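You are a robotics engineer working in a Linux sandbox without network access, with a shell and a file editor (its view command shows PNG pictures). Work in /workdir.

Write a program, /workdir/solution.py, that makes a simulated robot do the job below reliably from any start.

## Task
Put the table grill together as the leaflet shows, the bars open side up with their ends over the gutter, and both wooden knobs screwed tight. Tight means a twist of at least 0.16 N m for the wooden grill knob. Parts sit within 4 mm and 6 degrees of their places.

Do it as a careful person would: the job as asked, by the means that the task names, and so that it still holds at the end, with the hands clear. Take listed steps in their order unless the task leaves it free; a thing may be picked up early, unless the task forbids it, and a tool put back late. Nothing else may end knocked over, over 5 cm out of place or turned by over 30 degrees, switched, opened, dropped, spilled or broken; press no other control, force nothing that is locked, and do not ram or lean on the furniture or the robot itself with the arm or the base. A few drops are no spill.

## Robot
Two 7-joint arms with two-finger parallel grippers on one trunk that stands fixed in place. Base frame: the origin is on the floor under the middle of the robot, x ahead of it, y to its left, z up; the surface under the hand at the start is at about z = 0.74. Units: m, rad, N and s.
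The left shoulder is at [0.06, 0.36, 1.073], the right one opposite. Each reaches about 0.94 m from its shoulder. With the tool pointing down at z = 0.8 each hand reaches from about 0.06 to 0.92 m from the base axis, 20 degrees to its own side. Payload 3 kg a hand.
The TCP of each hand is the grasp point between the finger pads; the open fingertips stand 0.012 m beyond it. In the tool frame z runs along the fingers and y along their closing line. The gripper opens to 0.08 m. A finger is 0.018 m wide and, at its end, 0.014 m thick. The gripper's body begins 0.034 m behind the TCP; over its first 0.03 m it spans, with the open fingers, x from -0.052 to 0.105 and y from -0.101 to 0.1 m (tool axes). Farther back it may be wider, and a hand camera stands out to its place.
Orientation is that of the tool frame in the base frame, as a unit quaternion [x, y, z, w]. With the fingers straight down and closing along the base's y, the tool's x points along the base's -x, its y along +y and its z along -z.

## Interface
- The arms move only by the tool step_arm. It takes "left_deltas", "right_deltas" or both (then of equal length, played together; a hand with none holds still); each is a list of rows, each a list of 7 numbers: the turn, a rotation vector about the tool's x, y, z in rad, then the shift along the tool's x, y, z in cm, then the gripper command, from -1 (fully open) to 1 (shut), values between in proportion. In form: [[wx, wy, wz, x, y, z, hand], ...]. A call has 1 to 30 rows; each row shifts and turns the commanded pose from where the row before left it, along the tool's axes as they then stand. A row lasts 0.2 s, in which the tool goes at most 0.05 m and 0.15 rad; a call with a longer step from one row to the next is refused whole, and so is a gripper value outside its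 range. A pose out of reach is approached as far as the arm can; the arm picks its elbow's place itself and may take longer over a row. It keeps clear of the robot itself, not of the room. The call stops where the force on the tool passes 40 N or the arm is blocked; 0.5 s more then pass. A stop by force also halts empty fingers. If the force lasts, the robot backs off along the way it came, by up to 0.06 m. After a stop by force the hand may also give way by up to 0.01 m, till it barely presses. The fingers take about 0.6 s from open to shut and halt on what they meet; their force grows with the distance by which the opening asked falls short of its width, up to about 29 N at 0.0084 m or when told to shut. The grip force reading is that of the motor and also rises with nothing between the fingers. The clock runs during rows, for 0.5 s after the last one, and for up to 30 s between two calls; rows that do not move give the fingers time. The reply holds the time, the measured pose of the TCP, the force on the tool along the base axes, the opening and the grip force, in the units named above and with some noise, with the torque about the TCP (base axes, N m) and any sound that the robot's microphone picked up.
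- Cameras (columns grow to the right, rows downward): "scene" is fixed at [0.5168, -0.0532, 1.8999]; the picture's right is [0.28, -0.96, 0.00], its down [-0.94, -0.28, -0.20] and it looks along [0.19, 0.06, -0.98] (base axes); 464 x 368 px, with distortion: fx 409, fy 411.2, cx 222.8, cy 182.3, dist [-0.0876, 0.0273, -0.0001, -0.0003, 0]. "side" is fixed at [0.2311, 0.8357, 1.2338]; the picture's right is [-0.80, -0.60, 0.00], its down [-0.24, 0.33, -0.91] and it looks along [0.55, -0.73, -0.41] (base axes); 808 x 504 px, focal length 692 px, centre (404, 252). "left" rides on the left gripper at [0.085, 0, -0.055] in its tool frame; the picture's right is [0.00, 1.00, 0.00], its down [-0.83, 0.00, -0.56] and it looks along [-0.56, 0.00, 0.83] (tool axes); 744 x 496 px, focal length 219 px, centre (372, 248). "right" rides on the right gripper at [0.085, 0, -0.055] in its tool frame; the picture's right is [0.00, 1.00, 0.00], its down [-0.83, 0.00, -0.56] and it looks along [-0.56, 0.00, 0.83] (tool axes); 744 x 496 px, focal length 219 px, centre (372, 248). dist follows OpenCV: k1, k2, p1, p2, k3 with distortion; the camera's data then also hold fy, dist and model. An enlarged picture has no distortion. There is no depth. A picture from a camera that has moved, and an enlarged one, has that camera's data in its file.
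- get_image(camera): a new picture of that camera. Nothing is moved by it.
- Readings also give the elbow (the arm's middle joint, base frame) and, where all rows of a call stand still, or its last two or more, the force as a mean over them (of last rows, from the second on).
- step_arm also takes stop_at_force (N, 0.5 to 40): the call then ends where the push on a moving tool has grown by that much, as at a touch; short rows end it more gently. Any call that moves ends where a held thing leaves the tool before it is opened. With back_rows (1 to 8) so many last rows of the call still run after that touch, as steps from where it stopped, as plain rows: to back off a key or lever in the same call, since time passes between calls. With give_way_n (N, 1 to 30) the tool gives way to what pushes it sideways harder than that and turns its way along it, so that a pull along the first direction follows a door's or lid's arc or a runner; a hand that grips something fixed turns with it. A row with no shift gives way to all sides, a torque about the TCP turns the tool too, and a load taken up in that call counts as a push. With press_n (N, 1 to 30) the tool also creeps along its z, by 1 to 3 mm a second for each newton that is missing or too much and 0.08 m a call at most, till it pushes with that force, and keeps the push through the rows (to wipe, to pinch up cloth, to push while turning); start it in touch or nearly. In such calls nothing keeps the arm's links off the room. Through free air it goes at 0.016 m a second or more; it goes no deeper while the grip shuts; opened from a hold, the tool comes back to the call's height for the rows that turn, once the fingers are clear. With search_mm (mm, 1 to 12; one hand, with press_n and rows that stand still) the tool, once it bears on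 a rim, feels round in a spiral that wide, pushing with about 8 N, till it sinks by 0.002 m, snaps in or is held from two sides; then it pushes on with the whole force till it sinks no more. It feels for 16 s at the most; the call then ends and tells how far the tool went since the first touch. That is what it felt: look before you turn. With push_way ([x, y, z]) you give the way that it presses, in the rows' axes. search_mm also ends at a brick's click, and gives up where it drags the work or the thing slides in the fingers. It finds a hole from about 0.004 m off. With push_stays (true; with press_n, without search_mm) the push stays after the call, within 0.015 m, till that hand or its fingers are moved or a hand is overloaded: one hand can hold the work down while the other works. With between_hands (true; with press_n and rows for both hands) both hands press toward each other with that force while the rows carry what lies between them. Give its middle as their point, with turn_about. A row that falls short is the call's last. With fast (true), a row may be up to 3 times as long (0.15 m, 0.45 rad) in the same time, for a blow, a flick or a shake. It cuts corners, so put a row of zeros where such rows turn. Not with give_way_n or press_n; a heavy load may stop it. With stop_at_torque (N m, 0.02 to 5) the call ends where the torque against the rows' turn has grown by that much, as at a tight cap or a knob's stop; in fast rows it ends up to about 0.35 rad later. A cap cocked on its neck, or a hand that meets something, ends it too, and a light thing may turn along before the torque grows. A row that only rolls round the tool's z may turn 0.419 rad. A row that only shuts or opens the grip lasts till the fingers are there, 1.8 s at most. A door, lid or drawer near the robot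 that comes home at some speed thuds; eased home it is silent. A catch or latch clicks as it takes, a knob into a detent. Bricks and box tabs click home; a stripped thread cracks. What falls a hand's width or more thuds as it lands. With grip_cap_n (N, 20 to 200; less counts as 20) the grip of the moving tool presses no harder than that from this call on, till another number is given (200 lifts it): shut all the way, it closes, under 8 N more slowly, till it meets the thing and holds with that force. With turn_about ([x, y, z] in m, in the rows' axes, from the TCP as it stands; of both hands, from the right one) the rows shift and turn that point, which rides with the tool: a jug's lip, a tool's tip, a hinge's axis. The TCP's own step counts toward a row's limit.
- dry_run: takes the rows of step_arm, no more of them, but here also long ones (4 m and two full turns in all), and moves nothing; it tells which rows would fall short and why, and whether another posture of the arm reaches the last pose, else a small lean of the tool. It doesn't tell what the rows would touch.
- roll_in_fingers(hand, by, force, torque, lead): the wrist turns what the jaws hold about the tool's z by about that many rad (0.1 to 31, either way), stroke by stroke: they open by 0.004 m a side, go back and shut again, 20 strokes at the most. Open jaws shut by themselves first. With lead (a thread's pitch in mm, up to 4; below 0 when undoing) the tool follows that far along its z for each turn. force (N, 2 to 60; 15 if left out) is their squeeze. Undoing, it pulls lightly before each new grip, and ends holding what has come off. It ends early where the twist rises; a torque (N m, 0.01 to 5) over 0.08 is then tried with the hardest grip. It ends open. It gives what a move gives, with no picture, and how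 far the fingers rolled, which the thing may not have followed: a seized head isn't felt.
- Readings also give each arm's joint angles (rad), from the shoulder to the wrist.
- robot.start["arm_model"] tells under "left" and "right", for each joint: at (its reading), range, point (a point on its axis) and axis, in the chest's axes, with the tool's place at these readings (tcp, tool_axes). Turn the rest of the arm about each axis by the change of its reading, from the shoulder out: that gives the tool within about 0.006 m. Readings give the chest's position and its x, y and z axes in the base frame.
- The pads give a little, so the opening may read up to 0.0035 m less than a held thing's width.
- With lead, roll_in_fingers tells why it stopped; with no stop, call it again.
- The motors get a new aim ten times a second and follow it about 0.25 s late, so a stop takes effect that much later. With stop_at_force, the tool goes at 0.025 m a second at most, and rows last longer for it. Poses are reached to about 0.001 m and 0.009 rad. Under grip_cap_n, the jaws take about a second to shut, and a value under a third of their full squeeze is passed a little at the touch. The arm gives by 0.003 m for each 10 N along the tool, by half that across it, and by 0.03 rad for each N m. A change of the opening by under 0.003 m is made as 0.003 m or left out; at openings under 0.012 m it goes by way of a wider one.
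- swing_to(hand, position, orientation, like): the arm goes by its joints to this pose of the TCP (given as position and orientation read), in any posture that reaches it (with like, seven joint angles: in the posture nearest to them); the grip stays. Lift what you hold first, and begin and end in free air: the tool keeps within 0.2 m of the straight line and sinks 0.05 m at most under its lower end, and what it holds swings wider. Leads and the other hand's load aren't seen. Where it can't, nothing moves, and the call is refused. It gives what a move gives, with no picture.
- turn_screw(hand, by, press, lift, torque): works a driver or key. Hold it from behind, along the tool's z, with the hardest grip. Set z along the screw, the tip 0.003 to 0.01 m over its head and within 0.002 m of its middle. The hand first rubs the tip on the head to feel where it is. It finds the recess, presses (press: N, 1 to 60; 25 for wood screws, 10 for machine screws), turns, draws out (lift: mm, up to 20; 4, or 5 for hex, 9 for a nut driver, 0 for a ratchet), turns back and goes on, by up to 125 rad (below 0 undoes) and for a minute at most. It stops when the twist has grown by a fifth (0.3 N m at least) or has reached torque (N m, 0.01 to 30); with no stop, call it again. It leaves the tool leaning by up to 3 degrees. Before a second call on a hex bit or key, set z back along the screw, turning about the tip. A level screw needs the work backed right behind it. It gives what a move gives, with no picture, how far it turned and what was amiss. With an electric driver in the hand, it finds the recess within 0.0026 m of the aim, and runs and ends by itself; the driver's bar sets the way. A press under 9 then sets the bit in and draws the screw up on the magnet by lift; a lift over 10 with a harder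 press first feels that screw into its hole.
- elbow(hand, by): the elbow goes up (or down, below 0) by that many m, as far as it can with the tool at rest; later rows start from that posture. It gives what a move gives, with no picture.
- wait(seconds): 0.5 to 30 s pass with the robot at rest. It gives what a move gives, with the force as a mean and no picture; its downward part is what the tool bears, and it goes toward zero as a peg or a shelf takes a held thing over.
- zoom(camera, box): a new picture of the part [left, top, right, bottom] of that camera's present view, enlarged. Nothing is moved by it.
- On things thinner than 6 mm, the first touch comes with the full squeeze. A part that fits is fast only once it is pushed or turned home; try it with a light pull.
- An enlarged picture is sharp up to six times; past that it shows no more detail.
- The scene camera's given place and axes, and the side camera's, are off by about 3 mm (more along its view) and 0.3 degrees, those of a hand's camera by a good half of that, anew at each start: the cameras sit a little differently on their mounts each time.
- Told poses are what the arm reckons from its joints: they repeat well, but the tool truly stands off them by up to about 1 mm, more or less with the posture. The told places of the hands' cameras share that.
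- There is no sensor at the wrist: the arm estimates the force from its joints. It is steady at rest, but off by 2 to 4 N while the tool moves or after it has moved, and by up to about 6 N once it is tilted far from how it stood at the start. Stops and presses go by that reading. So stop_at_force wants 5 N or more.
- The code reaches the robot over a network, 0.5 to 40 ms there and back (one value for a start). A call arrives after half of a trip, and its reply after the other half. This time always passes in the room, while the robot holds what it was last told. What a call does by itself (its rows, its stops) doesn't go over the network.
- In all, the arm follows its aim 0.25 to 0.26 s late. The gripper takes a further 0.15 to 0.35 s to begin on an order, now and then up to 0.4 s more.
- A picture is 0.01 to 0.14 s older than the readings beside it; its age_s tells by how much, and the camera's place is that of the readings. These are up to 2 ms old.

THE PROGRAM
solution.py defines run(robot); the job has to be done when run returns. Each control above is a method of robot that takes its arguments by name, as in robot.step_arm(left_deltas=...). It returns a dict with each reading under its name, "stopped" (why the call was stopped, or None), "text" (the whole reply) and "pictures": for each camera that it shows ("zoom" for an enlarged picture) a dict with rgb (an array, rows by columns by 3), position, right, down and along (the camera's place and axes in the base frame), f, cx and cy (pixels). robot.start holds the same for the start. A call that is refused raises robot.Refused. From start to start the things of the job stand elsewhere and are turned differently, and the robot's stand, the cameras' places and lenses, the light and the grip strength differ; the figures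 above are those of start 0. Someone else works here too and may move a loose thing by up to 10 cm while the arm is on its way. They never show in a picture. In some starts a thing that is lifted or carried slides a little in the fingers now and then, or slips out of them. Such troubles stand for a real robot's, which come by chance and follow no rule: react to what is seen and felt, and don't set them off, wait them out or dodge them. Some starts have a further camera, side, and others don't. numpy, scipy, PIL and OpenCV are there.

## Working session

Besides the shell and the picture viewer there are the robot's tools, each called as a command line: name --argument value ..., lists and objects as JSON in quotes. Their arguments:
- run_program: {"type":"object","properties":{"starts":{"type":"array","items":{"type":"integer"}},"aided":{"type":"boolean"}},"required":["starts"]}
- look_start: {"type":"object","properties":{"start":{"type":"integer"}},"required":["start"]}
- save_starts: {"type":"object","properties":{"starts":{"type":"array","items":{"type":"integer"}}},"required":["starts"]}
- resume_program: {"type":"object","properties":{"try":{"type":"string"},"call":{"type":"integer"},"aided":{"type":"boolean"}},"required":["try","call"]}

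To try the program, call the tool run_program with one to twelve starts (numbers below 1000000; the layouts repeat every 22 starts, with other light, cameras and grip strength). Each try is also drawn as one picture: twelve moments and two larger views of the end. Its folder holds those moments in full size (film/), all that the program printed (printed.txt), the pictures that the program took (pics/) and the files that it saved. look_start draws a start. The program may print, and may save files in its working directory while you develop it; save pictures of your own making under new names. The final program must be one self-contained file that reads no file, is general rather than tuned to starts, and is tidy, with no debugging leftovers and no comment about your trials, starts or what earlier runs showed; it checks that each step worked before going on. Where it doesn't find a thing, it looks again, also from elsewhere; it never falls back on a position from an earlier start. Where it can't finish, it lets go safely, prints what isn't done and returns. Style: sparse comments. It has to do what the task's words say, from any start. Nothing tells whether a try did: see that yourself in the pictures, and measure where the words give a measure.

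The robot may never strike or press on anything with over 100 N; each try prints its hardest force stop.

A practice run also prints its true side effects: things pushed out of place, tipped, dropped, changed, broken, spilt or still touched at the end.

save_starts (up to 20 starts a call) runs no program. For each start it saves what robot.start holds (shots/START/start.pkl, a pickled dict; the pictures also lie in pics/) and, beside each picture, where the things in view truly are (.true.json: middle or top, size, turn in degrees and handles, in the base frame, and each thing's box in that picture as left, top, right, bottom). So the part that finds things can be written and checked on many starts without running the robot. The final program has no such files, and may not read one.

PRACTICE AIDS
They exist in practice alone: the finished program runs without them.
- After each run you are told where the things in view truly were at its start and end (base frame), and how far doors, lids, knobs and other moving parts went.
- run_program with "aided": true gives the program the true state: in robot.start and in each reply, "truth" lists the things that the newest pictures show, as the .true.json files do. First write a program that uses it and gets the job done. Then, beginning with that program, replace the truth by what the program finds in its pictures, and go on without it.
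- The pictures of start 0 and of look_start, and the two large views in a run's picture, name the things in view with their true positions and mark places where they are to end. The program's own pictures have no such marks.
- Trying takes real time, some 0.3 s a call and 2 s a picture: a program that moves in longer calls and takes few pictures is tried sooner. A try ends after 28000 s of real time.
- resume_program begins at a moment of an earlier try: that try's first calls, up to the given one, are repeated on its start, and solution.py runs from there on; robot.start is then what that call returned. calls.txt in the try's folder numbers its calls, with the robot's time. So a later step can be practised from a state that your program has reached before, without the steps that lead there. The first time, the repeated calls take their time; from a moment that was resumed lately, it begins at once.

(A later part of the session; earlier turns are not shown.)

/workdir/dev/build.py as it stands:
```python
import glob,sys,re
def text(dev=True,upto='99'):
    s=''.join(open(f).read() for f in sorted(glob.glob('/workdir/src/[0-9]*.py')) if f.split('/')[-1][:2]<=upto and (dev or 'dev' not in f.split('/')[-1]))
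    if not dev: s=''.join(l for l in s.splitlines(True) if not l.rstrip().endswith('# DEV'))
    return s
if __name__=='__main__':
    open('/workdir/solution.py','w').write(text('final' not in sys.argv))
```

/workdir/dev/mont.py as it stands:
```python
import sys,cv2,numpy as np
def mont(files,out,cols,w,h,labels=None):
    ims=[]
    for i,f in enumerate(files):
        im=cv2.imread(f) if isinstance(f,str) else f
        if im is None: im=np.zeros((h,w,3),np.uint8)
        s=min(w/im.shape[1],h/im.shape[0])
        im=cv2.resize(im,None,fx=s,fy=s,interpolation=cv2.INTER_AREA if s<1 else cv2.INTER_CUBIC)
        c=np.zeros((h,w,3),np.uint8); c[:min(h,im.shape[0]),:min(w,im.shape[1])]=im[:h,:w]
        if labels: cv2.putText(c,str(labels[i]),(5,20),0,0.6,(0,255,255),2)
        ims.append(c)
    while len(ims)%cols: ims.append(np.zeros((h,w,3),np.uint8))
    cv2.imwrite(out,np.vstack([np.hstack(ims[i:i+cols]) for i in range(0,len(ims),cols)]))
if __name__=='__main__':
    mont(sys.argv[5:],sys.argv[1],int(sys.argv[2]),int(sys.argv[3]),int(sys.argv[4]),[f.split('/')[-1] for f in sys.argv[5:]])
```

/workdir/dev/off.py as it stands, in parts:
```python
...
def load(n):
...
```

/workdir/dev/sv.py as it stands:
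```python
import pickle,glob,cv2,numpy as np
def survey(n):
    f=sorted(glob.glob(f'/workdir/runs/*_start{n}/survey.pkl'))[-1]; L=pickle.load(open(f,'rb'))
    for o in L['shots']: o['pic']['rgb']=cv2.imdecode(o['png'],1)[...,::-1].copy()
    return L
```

run_program --starts '[0,6,13,15]' --aided true

```text
start 0: the program crashed; ended at 66 s after 40 calls; force stops 0; side effects: tee basket is still touched; picture: runs/013_start0/film.png
truly, at the start (base frame, m): table grill body middle [0.674, 0.047, 0.781], turned -96.0 degrees; grill bar middle [0.816, 0.495, 0.766], turned -90.0 degrees; grill bar middle [0.815, 0.457, 0.766], turned -90.0 degrees; grill bar middle [0.815, 0.419, 0.766], turned -90.0 degrees; grill bar middle [0.815, 0.381, 0.766], turned -90.0 degrees; grill bar middle [0.815, 0.343, 0.766], turned -90.0 degrees; grill bar middle [0.815, 0.305, 0.766], turned -90.0 degrees; notched bearer middle [0.751, -0.209, 0.766], turned 0.0 degrees; notched bearer middle [0.751, -0.246, 0.766], turned 0.0 degrees; grease gutter middle [0.751, -0.294, 0.762], turned 0.0 degrees; fire brick middle [0.678, -0.348, 0.763], turned -90.0 degrees; fire brick middle [0.678, -0.412, 0.763], turned -90.0 degrees; fire brick middle [0.822, -0.349, 0.763], turned -90.0 degrees; fire brick middle [0.822, -0.413, 0.763], turned -90.0 degrees; wooden grill knob middle [0.637, 0.431, 0.767], turned 129.0 degrees; wooden grill knob middle [0.637, 0.344, 0.767], turned -73.0 degrees
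truly, at the end (base frame, m): table grill body middle [0.624, 0.031, 0.781], turned -90.0 degrees; grill bar middle [0.816, 0.495, 0.766], turned -90.0 degrees; grill bar middle [0.815, 0.457, 0.766], turned -90.0 degrees; grill bar middle [0.815, 0.419, 0.766], turned -90.0 degrees; grill bar middle [0.815, 0.381, 0.766], turned -90.0 degrees; grill bar middle [0.815, 0.343, 0.766], turned -90.0 degrees; grill bar middle [0.815, 0.305, 0.766], turned -90.0 degrees; notched bearer middle [0.751, -0.209, 0.766], turned 0.0 degrees; notched bearer middle [0.751, -0.246, 0.766], turned 0.0 degrees; grease gutter middle [0.751, -0.294, 0.762], turned 0.0 degrees; fire brick middle [0.678, -0.348, 0.763], turned -90.0 degrees; fire brick middle [0.678, -0.412, 0.763], turned -90.0 degrees; fire brick middle [0.822, -0.349, 0.763], turned -90.0 degrees; fire brick middle [0.822, -0.413, 0.763], turned -90.0 degrees; wooden grill knob middle [0.637, 0.431, 0.767], turned 129.0 degrees; wooden grill knob middle [0.637, 0.344, 0.767], turned -73.0 degrees
Traceback (most recent call last):
  File "solution.py", line 1588, in run
    job.fill(slot)
    ~~~~~~~~^^^^^^
  File "solution.py", line 1572, in fill
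    self.pick(*take)
    ~~~~~~~~~^^^^^^^
  File "solution.py", line 1441, in pick
    raise Trouble(f'the fingers did not get round the {thing.kind.name}')
<run_path>.Trouble: the fingers did not get round the brick

start 6: the program crashed; ended at 134 s after 86 calls; force stops 0; side effects: grill brick is still touched; picture: runs/013_start6/film.png
truly, at the start (base frame, m): table grill body middle [0.721, 0.084, 0.781], turned -91.0 degrees; grill bar middle [0.769, 0.534, 0.766], turned -90.0 degrees; grill bar middle [0.769, 0.496, 0.766], turned -90.0 degrees; grill bar middle [0.769, 0.458, 0.766], turned -90.0 degrees; grill bar middle [0.769, 0.42, 0.766], turned -90.0 degrees; grill bar middle [0.769, 0.382, 0.766], turned -90.0 degrees; grill bar middle [0.769, 0.344, 0.766], turned -90.0 degrees; notched bearer middle [0.75, -0.155, 0.766], turned 0.0 degrees; notched bearer middle [0.75, -0.192, 0.766], turned 0.0 degrees; grease gutter middle [0.75, -0.24, 0.762], turned 0.0 degrees; fire brick middle [0.678, -0.294, 0.763], turned -90.0 degrees; fire brick middle [0.678, -0.358, 0.763], turned -90.0 degrees; fire brick middle [0.822, -0.294, 0.763], turned -90.0 degrees; fire brick middle [0.822, -0.358, 0.763], turned -90.0 degrees; wooden grill knob middle [0.624, 0.546, 0.767], turned -115.0 degrees; wooden grill knob middle [0.614, 0.347, 0.767], turned -36.0 degrees
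truly, at the end (base frame, m): table grill body middle [0.605, 0.071, 0.781], turned -90.0 degrees; grill bar middle [0.769, 0.534, 0.766], turned -90.0 degrees; grill bar middle [0.769, 0.496, 0.766], turned -90.0 degrees; grill bar middle [0.769, 0.458, 0.766], turned -90.0 degrees; grill bar middle [0.769, 0.42, 0.766], turned -90.0 degrees; grill bar middle [0.769, 0.382, 0.766], turned -90.0 degrees; grill bar middle [0.769, 0.344, 0.766], turned -90.0 degrees; notched bearer middle [0.75, -0.155, 0.766], turned 0.0 degrees; notched bearer middle [0.75, -0.192, 0.766], turned 0.0 degrees; grease gutter middle [0.75, -0.24, 0.762], turned 0.0 degrees; fire brick middle [0.678, -0.339, 0.763], turned -91.0 degrees; fire brick middle [0.622, -0.022, 0.772], turned -90.0 degrees; fire brick middle [0.822, -0.294, 0.763], turned -90.0 degrees; fire brick middle [0.623, 0.164, 0.772], turned -90.0 degrees; wooden grill knob middle [0.624, 0.546, 0.767], turned -115.0 degrees; wooden grill knob middle [0.614, 0.347, 0.767], turned -36.0 degrees
Traceback (most recent call last):
  File "solution.py", line 1588, in run
    job.fill(slot)
    ~~~~~~~~^^^^^^
  File "solution.py", line 1572, in fill
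    self.pick(*take)
    ~~~~~~~~~^^^^^^^
  File "solution.py", line 1441, in pick
    raise Trouble(f'the fingers did not get round the {thing.kind.name}')
<run_path>.Trouble: the fingers did not get round the brick

start 13: the program crashed; ended at 158 s after 106 calls; force stops 0; side effects: none; picture: runs/013_start13/film.png
truly, at the start (base frame, m): table grill body middle [0.76, -0.064, 0.781], turned -94.0 degrees; grill bar middle [0.845, 0.38, 0.766], turned -90.0 degrees; grill bar middle [0.845, 0.342, 0.766], turned -90.0 degrees; grill bar middle [0.845, 0.304, 0.766], turned -90.0 degrees; grill bar middle [0.845, 0.266, 0.766], turned -90.0 degrees; grill bar middle [0.845, 0.228, 0.766], turned -90.0 degrees; grill bar middle [0.845, 0.19, 0.766], turned -90.0 degrees; notched bearer middle [0.8, -0.305, 0.766], turned 0.0 degrees; notched bearer middle [0.8, -0.342, 0.766], turned 0.0 degrees; grease gutter middle [0.8, -0.39, 0.762], turned 0.0 degrees; fire brick middle [0.728, -0.444, 0.763], turned -90.0 degrees; fire brick middle [0.728, -0.508, 0.763], turned -90.0 degrees; fire brick middle [0.872, -0.444, 0.763], turned -90.0 degrees; fire brick middle [0.872, -0.508, 0.763], turned -90.0 degrees; wooden grill knob middle [0.699, 0.285, 0.767], turned 102.0 degrees; wooden grill knob middle [0.669, 0.209, 0.767], turned 143.0 degrees
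truly, at the end (base frame, m): table grill body middle [0.664, -0.031, 0.781], turned -90.0 degrees; grill bar middle [0.845, 0.38, 0.766], turned -90.0 degrees; grill bar middle [0.845, 0.342, 0.766], turned -90.0 degrees; grill bar middle [0.845, 0.304, 0.766], turned -90.0 degrees; grill bar middle [0.845, 0.266, 0.766], turned -90.0 degrees; grill bar middle [0.845, 0.228, 0.766], turned -90.0 degrees; grill bar middle [0.845, 0.19, 0.766], turned -90.0 degrees; notched bearer middle [0.8, -0.305, 0.766], turned 0.0 degrees; notched bearer middle [0.8, -0.342, 0.766], turned 0.0 degrees; grease gutter middle [0.8, -0.39, 0.762], turned 0.0 degrees; fire brick middle [0.681, -0.125, 0.772], turned -90.0 degrees; fire brick middle [0.681, 0.061, 0.772], turned -90.0 degrees; fire brick middle [0.872, -0.444, 0.763], turned -90.0 degrees; fire brick middle [0.681, -0.062, 0.772], turned -90.0 degrees; wooden grill knob middle [0.699, 0.285, 0.767], turned 102.0 degrees; wooden grill knob middle [0.669, 0.209, 0.767], turned 143.0 degrees
Traceback (most recent call last):
  File "solution.py", line 1588, in run
    job.fill(slot)
    ~~~~~~~~^^^^^^
  File "solution.py", line 1571, in fill
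    raise Trouble(f'no {slot.kind.name} can be taken')
<run_path>.Trouble: no brick can be taken

start 15: the program crashed; ended at 125 s after 81 calls; force stops 0; side effects: none; picture: runs/013_start15/film.png
truly, at the start (base frame, m): table grill body middle [0.734, 0.052, 0.781], turned -90.0 degrees; grill bar middle [0.795, 0.48, 0.766], turned -90.0 degrees; grill bar middle [0.795, 0.442, 0.766], turned -90.0 degrees; grill bar middle [0.795, 0.404, 0.766], turned -90.0 degrees; grill bar middle [0.795, 0.366, 0.766], turned -90.0 degrees; grill bar middle [0.795, 0.328, 0.766], turned -90.0 degrees; grill bar middle [0.795, 0.29, 0.766], turned -90.0 degrees; notched bearer middle [0.75, -0.205, 0.766], turned 0.0 degrees; notched bearer middle [0.75, -0.242, 0.766], turned 0.0 degrees; grease gutter middle [0.75, -0.29, 0.762], turned 0.0 degrees; fire brick middle [0.678, -0.344, 0.763], turned -90.0 degrees; fire brick middle [0.678, -0.408, 0.763], turned -90.0 degrees; fire brick middle [0.822, -0.344, 0.763], turned -90.0 degrees; fire brick middle [0.822, -0.408, 0.763], turned -90.0 degrees; wooden grill knob middle [0.613, 0.439, 0.767], turned 44.0 degrees; wooden grill knob middle [0.613, 0.322, 0.767], turned -102.0 degrees
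truly, at the end (base frame, m): table grill body middle [0.625, 0.06, 0.781], turned -90.0 degrees; grill bar middle [0.795, 0.48, 0.766], turned -90.0 degrees; grill bar middle [0.795, 0.442, 0.766], turned -90.0 degrees; grill bar middle [0.795, 0.404, 0.766], turned -90.0 degrees; grill bar middle [0.795, 0.366, 0.766], turned -90.0 degrees; grill bar middle [0.795, 0.328, 0.766], turned -90.0 degrees; grill bar middle [0.795, 0.29, 0.766], turned -90.0 degrees; notched bearer middle [0.75, -0.205, 0.766], turned 0.0 degrees; notched bearer middle [0.75, -0.242, 0.766], turned 0.0 degrees; grease gutter middle [0.75, -0.29, 0.762], turned 0.0 degrees; fire brick middle [0.678, -0.344, 0.763], turned -90.0 degrees; fire brick middle [0.642, -0.033, 0.772], turned -90.0 degrees; fire brick middle [0.822, -0.344, 0.763], turned -90.0 degrees; fire brick middle [0.642, 0.153, 0.772], turned -90.0 degrees; wooden grill knob middle [0.613, 0.439, 0.767], turned 44.0 degrees; wooden grill knob middle [0.613, 0.322, 0.767], turned -102.0 degrees
Traceback (most recent call last):
  File "solution.py", line 1588, in run
    job.fill(slot)
    ~~~~~~~~^^^^^^
  File "solution.py", line 1571, in fill
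    raise Trouble(f'no {slot.kind.name} can be taken')
<run_path>.Trouble: no brick can be taken
```

```bash
cd /workdir/runs && tail -n +8 013_start0/log.txt; echo; tail -n +8 013_start6/log.txt; echo;  tail -n +8 013_start13/log.txt; ls 013_start0 013_start0/film
```

```text
[28 48s] slid None ((2.90 28.40 [2.6 0.6 3.6] (2.68 0.19)) (2.90 29.40 [6.9 3.8 1. ] (2.57 0.15)))
[33 51s] body [642.3  31.5 740.5] yaw -90.1 pitch -0.0 roll 0.1 m 0.47 err[0.8 0.5 0.5] 0 (2.78 0.16)
[33 51s] == fill brick [94.5  0.  32.5]
[33 51s] plan 4.15 passes 0 right [-0.  0. 14.] opening 50
[36 61s]   seen brick [ 679.  -412.6  762.3] yaw -0.4 pitch 0.8 roll -0.1 m 0.56 err[ 1.  -0.6 -0.7] 1 [0.4 0.5 0.6]
[38 63s]   seen brick [ 679.2 -412.4  762.5] yaw -0.4 pitch 0.9 roll 0.1 m 0.60 err[ 1.2 -0.4 -0.5] 1 [0.3 0.3 0.4]
[40 66s]    ! step_arm stopped in row 4 (right hand): the force on the tool changed by as much as was asked | 
[40 66s]   down 14.69 [ 0.2  0.6 14.7] [-0.5 -0.6  1.3] 49.90

[27 49s] slid None ((2.90 30.20 [ 4.8  2.1 -0.4] (3.12 0.71)) (2.90 29.80 [ 4.9  2.9 -1.4] (1.84 0.12)))
[32 52s] body [623.2  70.4 740.4] yaw -90.2 pitch 0.0 roll 0.1 m 0.49 err[ 0.7 -0.6  0.4] 0 (3.22 0.22)
[32 52s] == fill brick [94.5  0.  32.5]
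[32 52s] plan 4.20 passes 0 right [-0.  0. 14.] opening 50
[35 63s]   seen brick [ 678.2 -359.1  762.9] yaw -0.3 pitch 0.3 roll -1.8 m 0.52 err[ 0.2 -1.1 -0.1] 0 [0.5 0.5 0.6]
[37 64s]   seen brick [ 678.7 -358.7  762.1] yaw -0.2 pitch 0.8 roll -0.5 m 0.58 err[ 0.7 -0.7 -0.9] 1 [0.3 0.3 0.4]
[40 69s]   down 0.45 [0.7 0.5 0.5] [ 0.2 -0.1  1.3] 49.90
[41 70s]   shut 44.90 30.20 [-0.6 -0.2  2.6]
[46 76s]    body [622.8  70.  740.7] yaw -90.2 pitch -0.1 roll 0.1 m 0.37 err[ 0.3 -1.   0.7] 0
[46 76s]   held brick [621.7 -21.6 811.8] yaw 0.1 pitch 0.0 roll -11.1 m 0.47 err[ 0.7 -0.6 -0.2] 0 slid [-0.  -0.3 -1.4 -0.   0.2 -0.4] [0.4 0.3 0.3]
[50 83s]   lowered -0.14 [ 0.7 -0.2  5.9] [ 0.7 -0.1 -1. ]
[51 85s]   lowered -0.43 [ 0.1  0.5 -0.4] [-0.1  0.1 -1.2]
[55 88s]   left brick [622.5 -23.  772.4] yaw -0.2 pitch 0.3 roll -1.0 m 0.69 err[ 0.5 -1.   0.4] 0 miss (1.65 0.94) [-0.3  1.4 -0.8]
[55 88s] == fill brick [-94.5   0.   32.5]
[55 88s] plan 4.17 passes 0 right [-0.  0. 14.] opening 50
[57 93s]   seen brick [ 822.5 -359.1  764.9] yaw -0.1 pitch 0.6 roll -0.7 m 0.60 err[ 0.5 -1.1  1.9] 1 [0.5 0.5 0.6]
[59 95s]   seen brick [ 823.  -358.6  762.1] yaw -0.2 pitch 0.7 roll -0.3 m 0.56 err[ 1.  -0.6 -0.9] 1 [0.3 0.3 0.4]
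[63 100s]   down -0.34 [-0.1  0.1 -0.3] [-0.7  0.   1.4] 48.70
[64 101s]   shut 44.90 30.30 [-2.2  0.5  3.2]
[70 110s]    body [622.8  70.  740.7] yaw -90.1 pitch 0.0 roll 0.1 m 0.44 err[ 0.3 -1.   0.7] 0
[70 110s]   held brick [624.8 162.1 811.9] yaw -0.8 pitch -0.2 roll 9.5 m 0.48 err[ 0.8  0.1 -0.1] 0 slid [ 0.3 -0.6 -1.4  1.1  0.2  0.2] [0.4 0.3 0.3]
[74 117s]   lowered -0.13 [ 0.4 -0.   5.9] [ 0.9 -1.7 -0.5]
[75 119s]   lowered 0.48 [ 0.1 -0.3  0.5] [ 0.  -0.5 -0.9]
[79 122s]   left brick [623.7 163.1 772.1] yaw 0.2 pitch 0.5 roll -0.7 m 0.69 err[ 0.7 -0.9  0.1] 1 miss (1.70 0.76) [ 0.5 -1.3 -1. ]
[79 122s] == fill brick [31.5  0.  32.5]
[79 122s] plan 7.17 passes 0 right [-0.  0. 14.] opening 48
[81 128s]   seen brick [ 679.1 -294.6  761.6] yaw -0.2 pitch 0.9 roll -1.4 m 0.61 err[ 1.1 -0.6 -1.4] 1 [0.5 0.5 0.6]
[83 129s]   seen brick [ 679.  -294.8  762.3] yaw -0.3 pitch 1.0 roll -1.5 m 0.38 err[ 1.  44.2 -0.7] 1 [0.3 0.3 0.4]
[86 134s]    ! step_arm stopped in row 6 (right hand): the force on the tool changed by as much as was asked | 
[86 134s]   down 11.51 [-0.3 -0.1 11.5] [0.1 0.4 0.4] 49.00

[29 50s] slid None ((2.90 45.30 [ 5.8 -6.9  0.3] (1.88 0.38)) (2.90 45.30 [0.8 1.5 0.4] (1.87 0.21)))
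[34 53s] body [681.7 -31.3 740.3] yaw -90.1 pitch -0.0 roll 0.0 m 0.48 err[ 0.2 -0.3  0.3] 0 (2.19 0.09)
[34 53s] == fill brick [94.5  0.  32.5]
[34 53s] plan 4.54 passes 0 right [-0.  0. 14.] opening 48
[37 64s]   seen brick [ 728.2 -443.9  761.9] yaw -0.1 pitch 0.4 roll -0.4 m 0.57 err[ 0.2  0.1 -1.1] 0 [0.4 0.4 0.6]
[39 65s]   seen brick [ 728.2 -443.9  762.4] yaw -0.0 pitch 0.6 roll 0.4 m 0.59 err[ 0.2  0.1 -0.6] 1 [0.3 0.3 0.4]
[42 70s]   down 0.71 [ 0.4 -0.9  0.7] [-0.9  0.3  1. ] 48.00
[43 71s]   shut 44.60 45.20 [-0.8 -0.1  0.7]
[48 78s]    body [681.7 -31.5 740.4] yaw -90.1 pitch 0.0 roll 0.0 m 0.47 err[ 0.2 -0.5  0.4] 0
[48 78s]   held brick [ 681.  -123.8  809.6] yaw 0.2 pitch -0.2 roll -8.7 m 0.44 err[ 0.   0.2 -0.4] 0 slid [ 0.1 -0.4  2.6 -1.9  0.1  0. ] [0.4 0.3 0.3]
[52 85s]   lowered 0.32 [-0.8  0.   6.3] [-2.1  0.2 -1.2]
[53 86s]   lowered 0.68 [-0.4  0.   0.6] [-2.6  0.4  0.9]
[57 89s]   left brick [ 681.7 -125.   772. ] yaw -0.1 pitch 0.2 roll -1.1 m 0.65 err[0.7 0.  0. ] 0 miss (1.59 1.06) [-0.1  1.4 -0.8]
[57 89s] == fill brick [-94.5   0.   32.5]
[57 89s] plan 3.75 passes 0 right [-0.  0. 14.] opening 59
[59 95s]   seen brick [ 728.4 -508.3  762.1] yaw -0.2 pitch 0.5 roll -0.8 m 0.50 err[ 0.4 -0.3 -0.9] 1 [0.5 0.5 0.6]
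[61 96s]   seen brick [ 728.5 -508.   761.9] yaw -0.1 pitch 0.8 roll -0.2 m 0.55 err[ 0.5 -0.  -1.1] 1 [0.3 0.3 0.4]
[65 102s]   down 0.17 [ 0.5 -0.2  0.2] [-0.5  0.4  0.2] 58.80
[66 103s]   shut 44.60 45.00 [-1.4  0.9  0.1]
[72 112s]    body [681.3 -31.6 740.3] yaw -90.1 pitch 0.0 roll -0.0 m 0.45 err[-0.2 -0.6  0.3] 0
[72 112s]   held brick [681.1  59.7 811.1] yaw 0.3 pitch -0.3 roll 10.0 m 0.47 err[ 0.1 -0.3 -0.9] 0 slid [-0.1 -0.4 -1.1  0.7  0.5  0. ] [0.4 0.3 0.3]
[75 118s]   lowered -0.33 [-0.   0.3  5.7] [-1.2 -0.1 -1.8]
[76 120s]   lowered 0.07 [-0.  -0.   0.1] [-1.5  0.2 -1.6]
[80 123s]   left brick [681.1  61.3 771.9] yaw -0.1 pitch 0.5 roll 1.1 m 0.68 err[ 0.1  0.3 -0.1] 1 miss (1.67 1.23) [-0.6 -1.3 -0.9]
[80 123s] == fill brick [31.5  0.  32.5]
[80 123s] plan 5.80 passes 0 right [-2.5  0.  14.7] opening 50
[82 129s]   seen brick [ 872.7 -508.1  762.4] yaw -0.2 pitch 0.5 roll -0.7 m 0.40 err[ 0.7 -0.1 -0.6] 1 [0.5 0.5 0.6]
[84 131s]   seen brick [ 872.8 -508.1  762.3] yaw -0.1 pitch 0.4 roll -0.2 m 0.52 err[ 0.8 -0.1 -0.7] 0 [0.3 0.3 0.4]
[86 134s]   down 0.83 [1.  0.2 0.8] [ 0.2 -0.2  0.3] 48.70
[87 136s]   shut 44.60 44.80 [-0.4  0.5 -0.1]
[92 144s]    body [681.3 -31.6 740.4] yaw -90.1 pitch 0.0 roll -0.0 m 0.46 err[-0.2 -0.6  0.4] 0
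[92 144s]   held brick [678.7 -63.  805.5] yaw 0.3 pitch 0.1 roll -8.5 m 0.43 err[ 0.7 -0.  -0.5] 0 slid [ 1.  -0.3  3.1  0.5 -0.2 -0.1] [0.4 0.3 0.3]
[98 148s]    body [681.4 -31.6 740.4] yaw -90.1 pitch 0.0 roll -0.0 m 0.46 err[-0.1 -0.6  0.4] 0
[98 148s]   held brick [681.8 -61.6 809.3] yaw -0.1 pitch -0.5 roll -2.8 m 0.43 err[ 0.8 -0.6  0.3] 1 slid [ 0.1 -0.2 -0.4 -2.2  0.2  0.4] [0.4 0.3 0.3]
[101 154s]   lowered 0.24 [-0.   0.6  6.2] [-2.7  0.  -1.2]
[102 156s]   lowered 0.89 [ 0.2 -0.4  0.9] [-2.5  0.3 -0.1]
[106 158s]   left brick [681.3 -62.4 772.1] yaw 0.4 pitch 0.2 roll -1.0 m 0.65 err[ 0.3 -0.4  0.1] 0 miss (1.24 1.04) [-0.2  0.9 -0.8]
[106 158s] == fill brick [-31.5   0.   32.5]
013_start0:
calls.txt
d018_survey.jpg
d018_survey.pkl
d022_walls.jpg
d022_walls.pkl
d033_slid.jpg
d033_slid.pkl
d038_pick.jpg
d038_pick.pkl
film
film.png
log.txt
pics
printed.txt
room.png
solution.py

013_start0/film:
00_0s.png
01_5s.png
02_5s.png
03_10s.png
04_38s.png
05_43s.png
06_43s.png
07_48s.png
08_58s.png
09_63s.png
10_63s.png
11_66s.png
```

View /workdir/runs/013_start0/film.png

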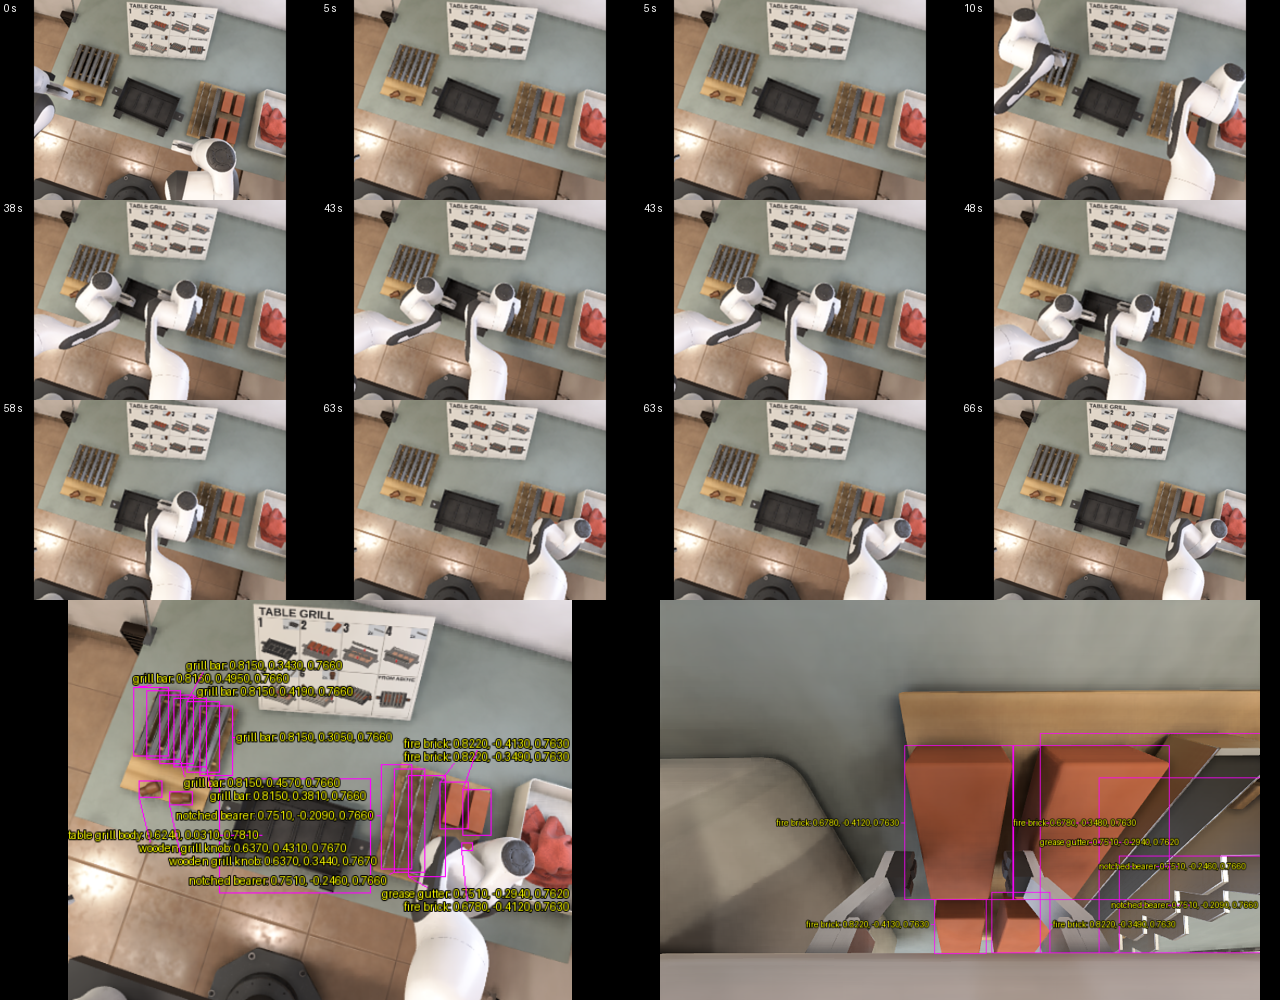

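```bash
cd /workdir/dev && cat core.py | head -40; ls ../shots/0 ../shots/0/pics; python3 - <<'E'
import json,glob,cv2,numpy as np
ims=[]
for n in range(22):
    f=glob.glob(f'../shots/{n}/pics/*scene.png')[0]
    im=cv2.imread(f); im=cv2.resize(im,(320,254)); cv2.putText(im,str(n),(5,20),0,.7,(0,255,255),2); ims.append(im)
ims+= [np.zeros_like(ims[0])]*2
cv2.imwrite('m.jpg',np.vstack([np.hstack(ims[i:i+6]) for i in range(0,24,6)]),[1,88])
names=set()
for n in range(22):
    for f in glob.glob(f'../shots/{n}/pics/*.true.json'):
        d=json.load(open(f)); d=d if isinstance(d,list) else d.get('things',d)
        for t in d: names.add(t['name'])
print(names)
E
```

```text
import sys,os; os.environ['OPENBLAS_NUM_THREADS']='1'; sys.path.insert(0,'/workdir/dev')
import build,time,pickle,glob,json
open('/workdir/out/_core.py','w').write(build.text())
exec(compile(build.text(),'/workdir/out/_core.py','exec'))
from mont import mont
from sv import survey
np.set_printoptions(precision=2,suppress=True,linewidth=200)
def draw(view,things,others=(),gamma=.65,r=14,crop=None):
    im=(255*(view.rgb[...,::-1]/255.)**gamma).astype(np.uint8).copy(); allp=[]
    for k,t in enumerate(things):
        idx=view.visible(t,list(others)+list(things),most=2000); uv=view.project(apply(t.T,t.solid.points[idx])); allp.append(uv)
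        for a,b in uv: cv2.circle(im,(int(a*16),int(b*16)),r,[(0,255,0),(255,255,0),(0,255,255),(255,0,255)][k%4],-1,cv2.LINE_AA,4)
    if crop is not None and len(np.vstack(allp)):
        uv=np.vstack(allp); lo=np.maximum(uv.min(0)-crop,0).astype(int); hi=(uv.max(0)+crop).astype(int); im=im[lo[1]:hi[1],lo[0]:hi[0]]
    return im
../shots/0:
pics
start.pkl

../shots/0/pics:
000_left.json
000_left.png
000_left.true.json
000_right.json
000_right.png
000_right.true.json
000_scene.json
000_scene.png
000_scene.true.json
000_side.json
000_side.png
000_side.true.json
{'grill bar', 'table grill body', 'wooden grill knob', 'fire brick', 'grease gutter', 'notched bearer'}
```

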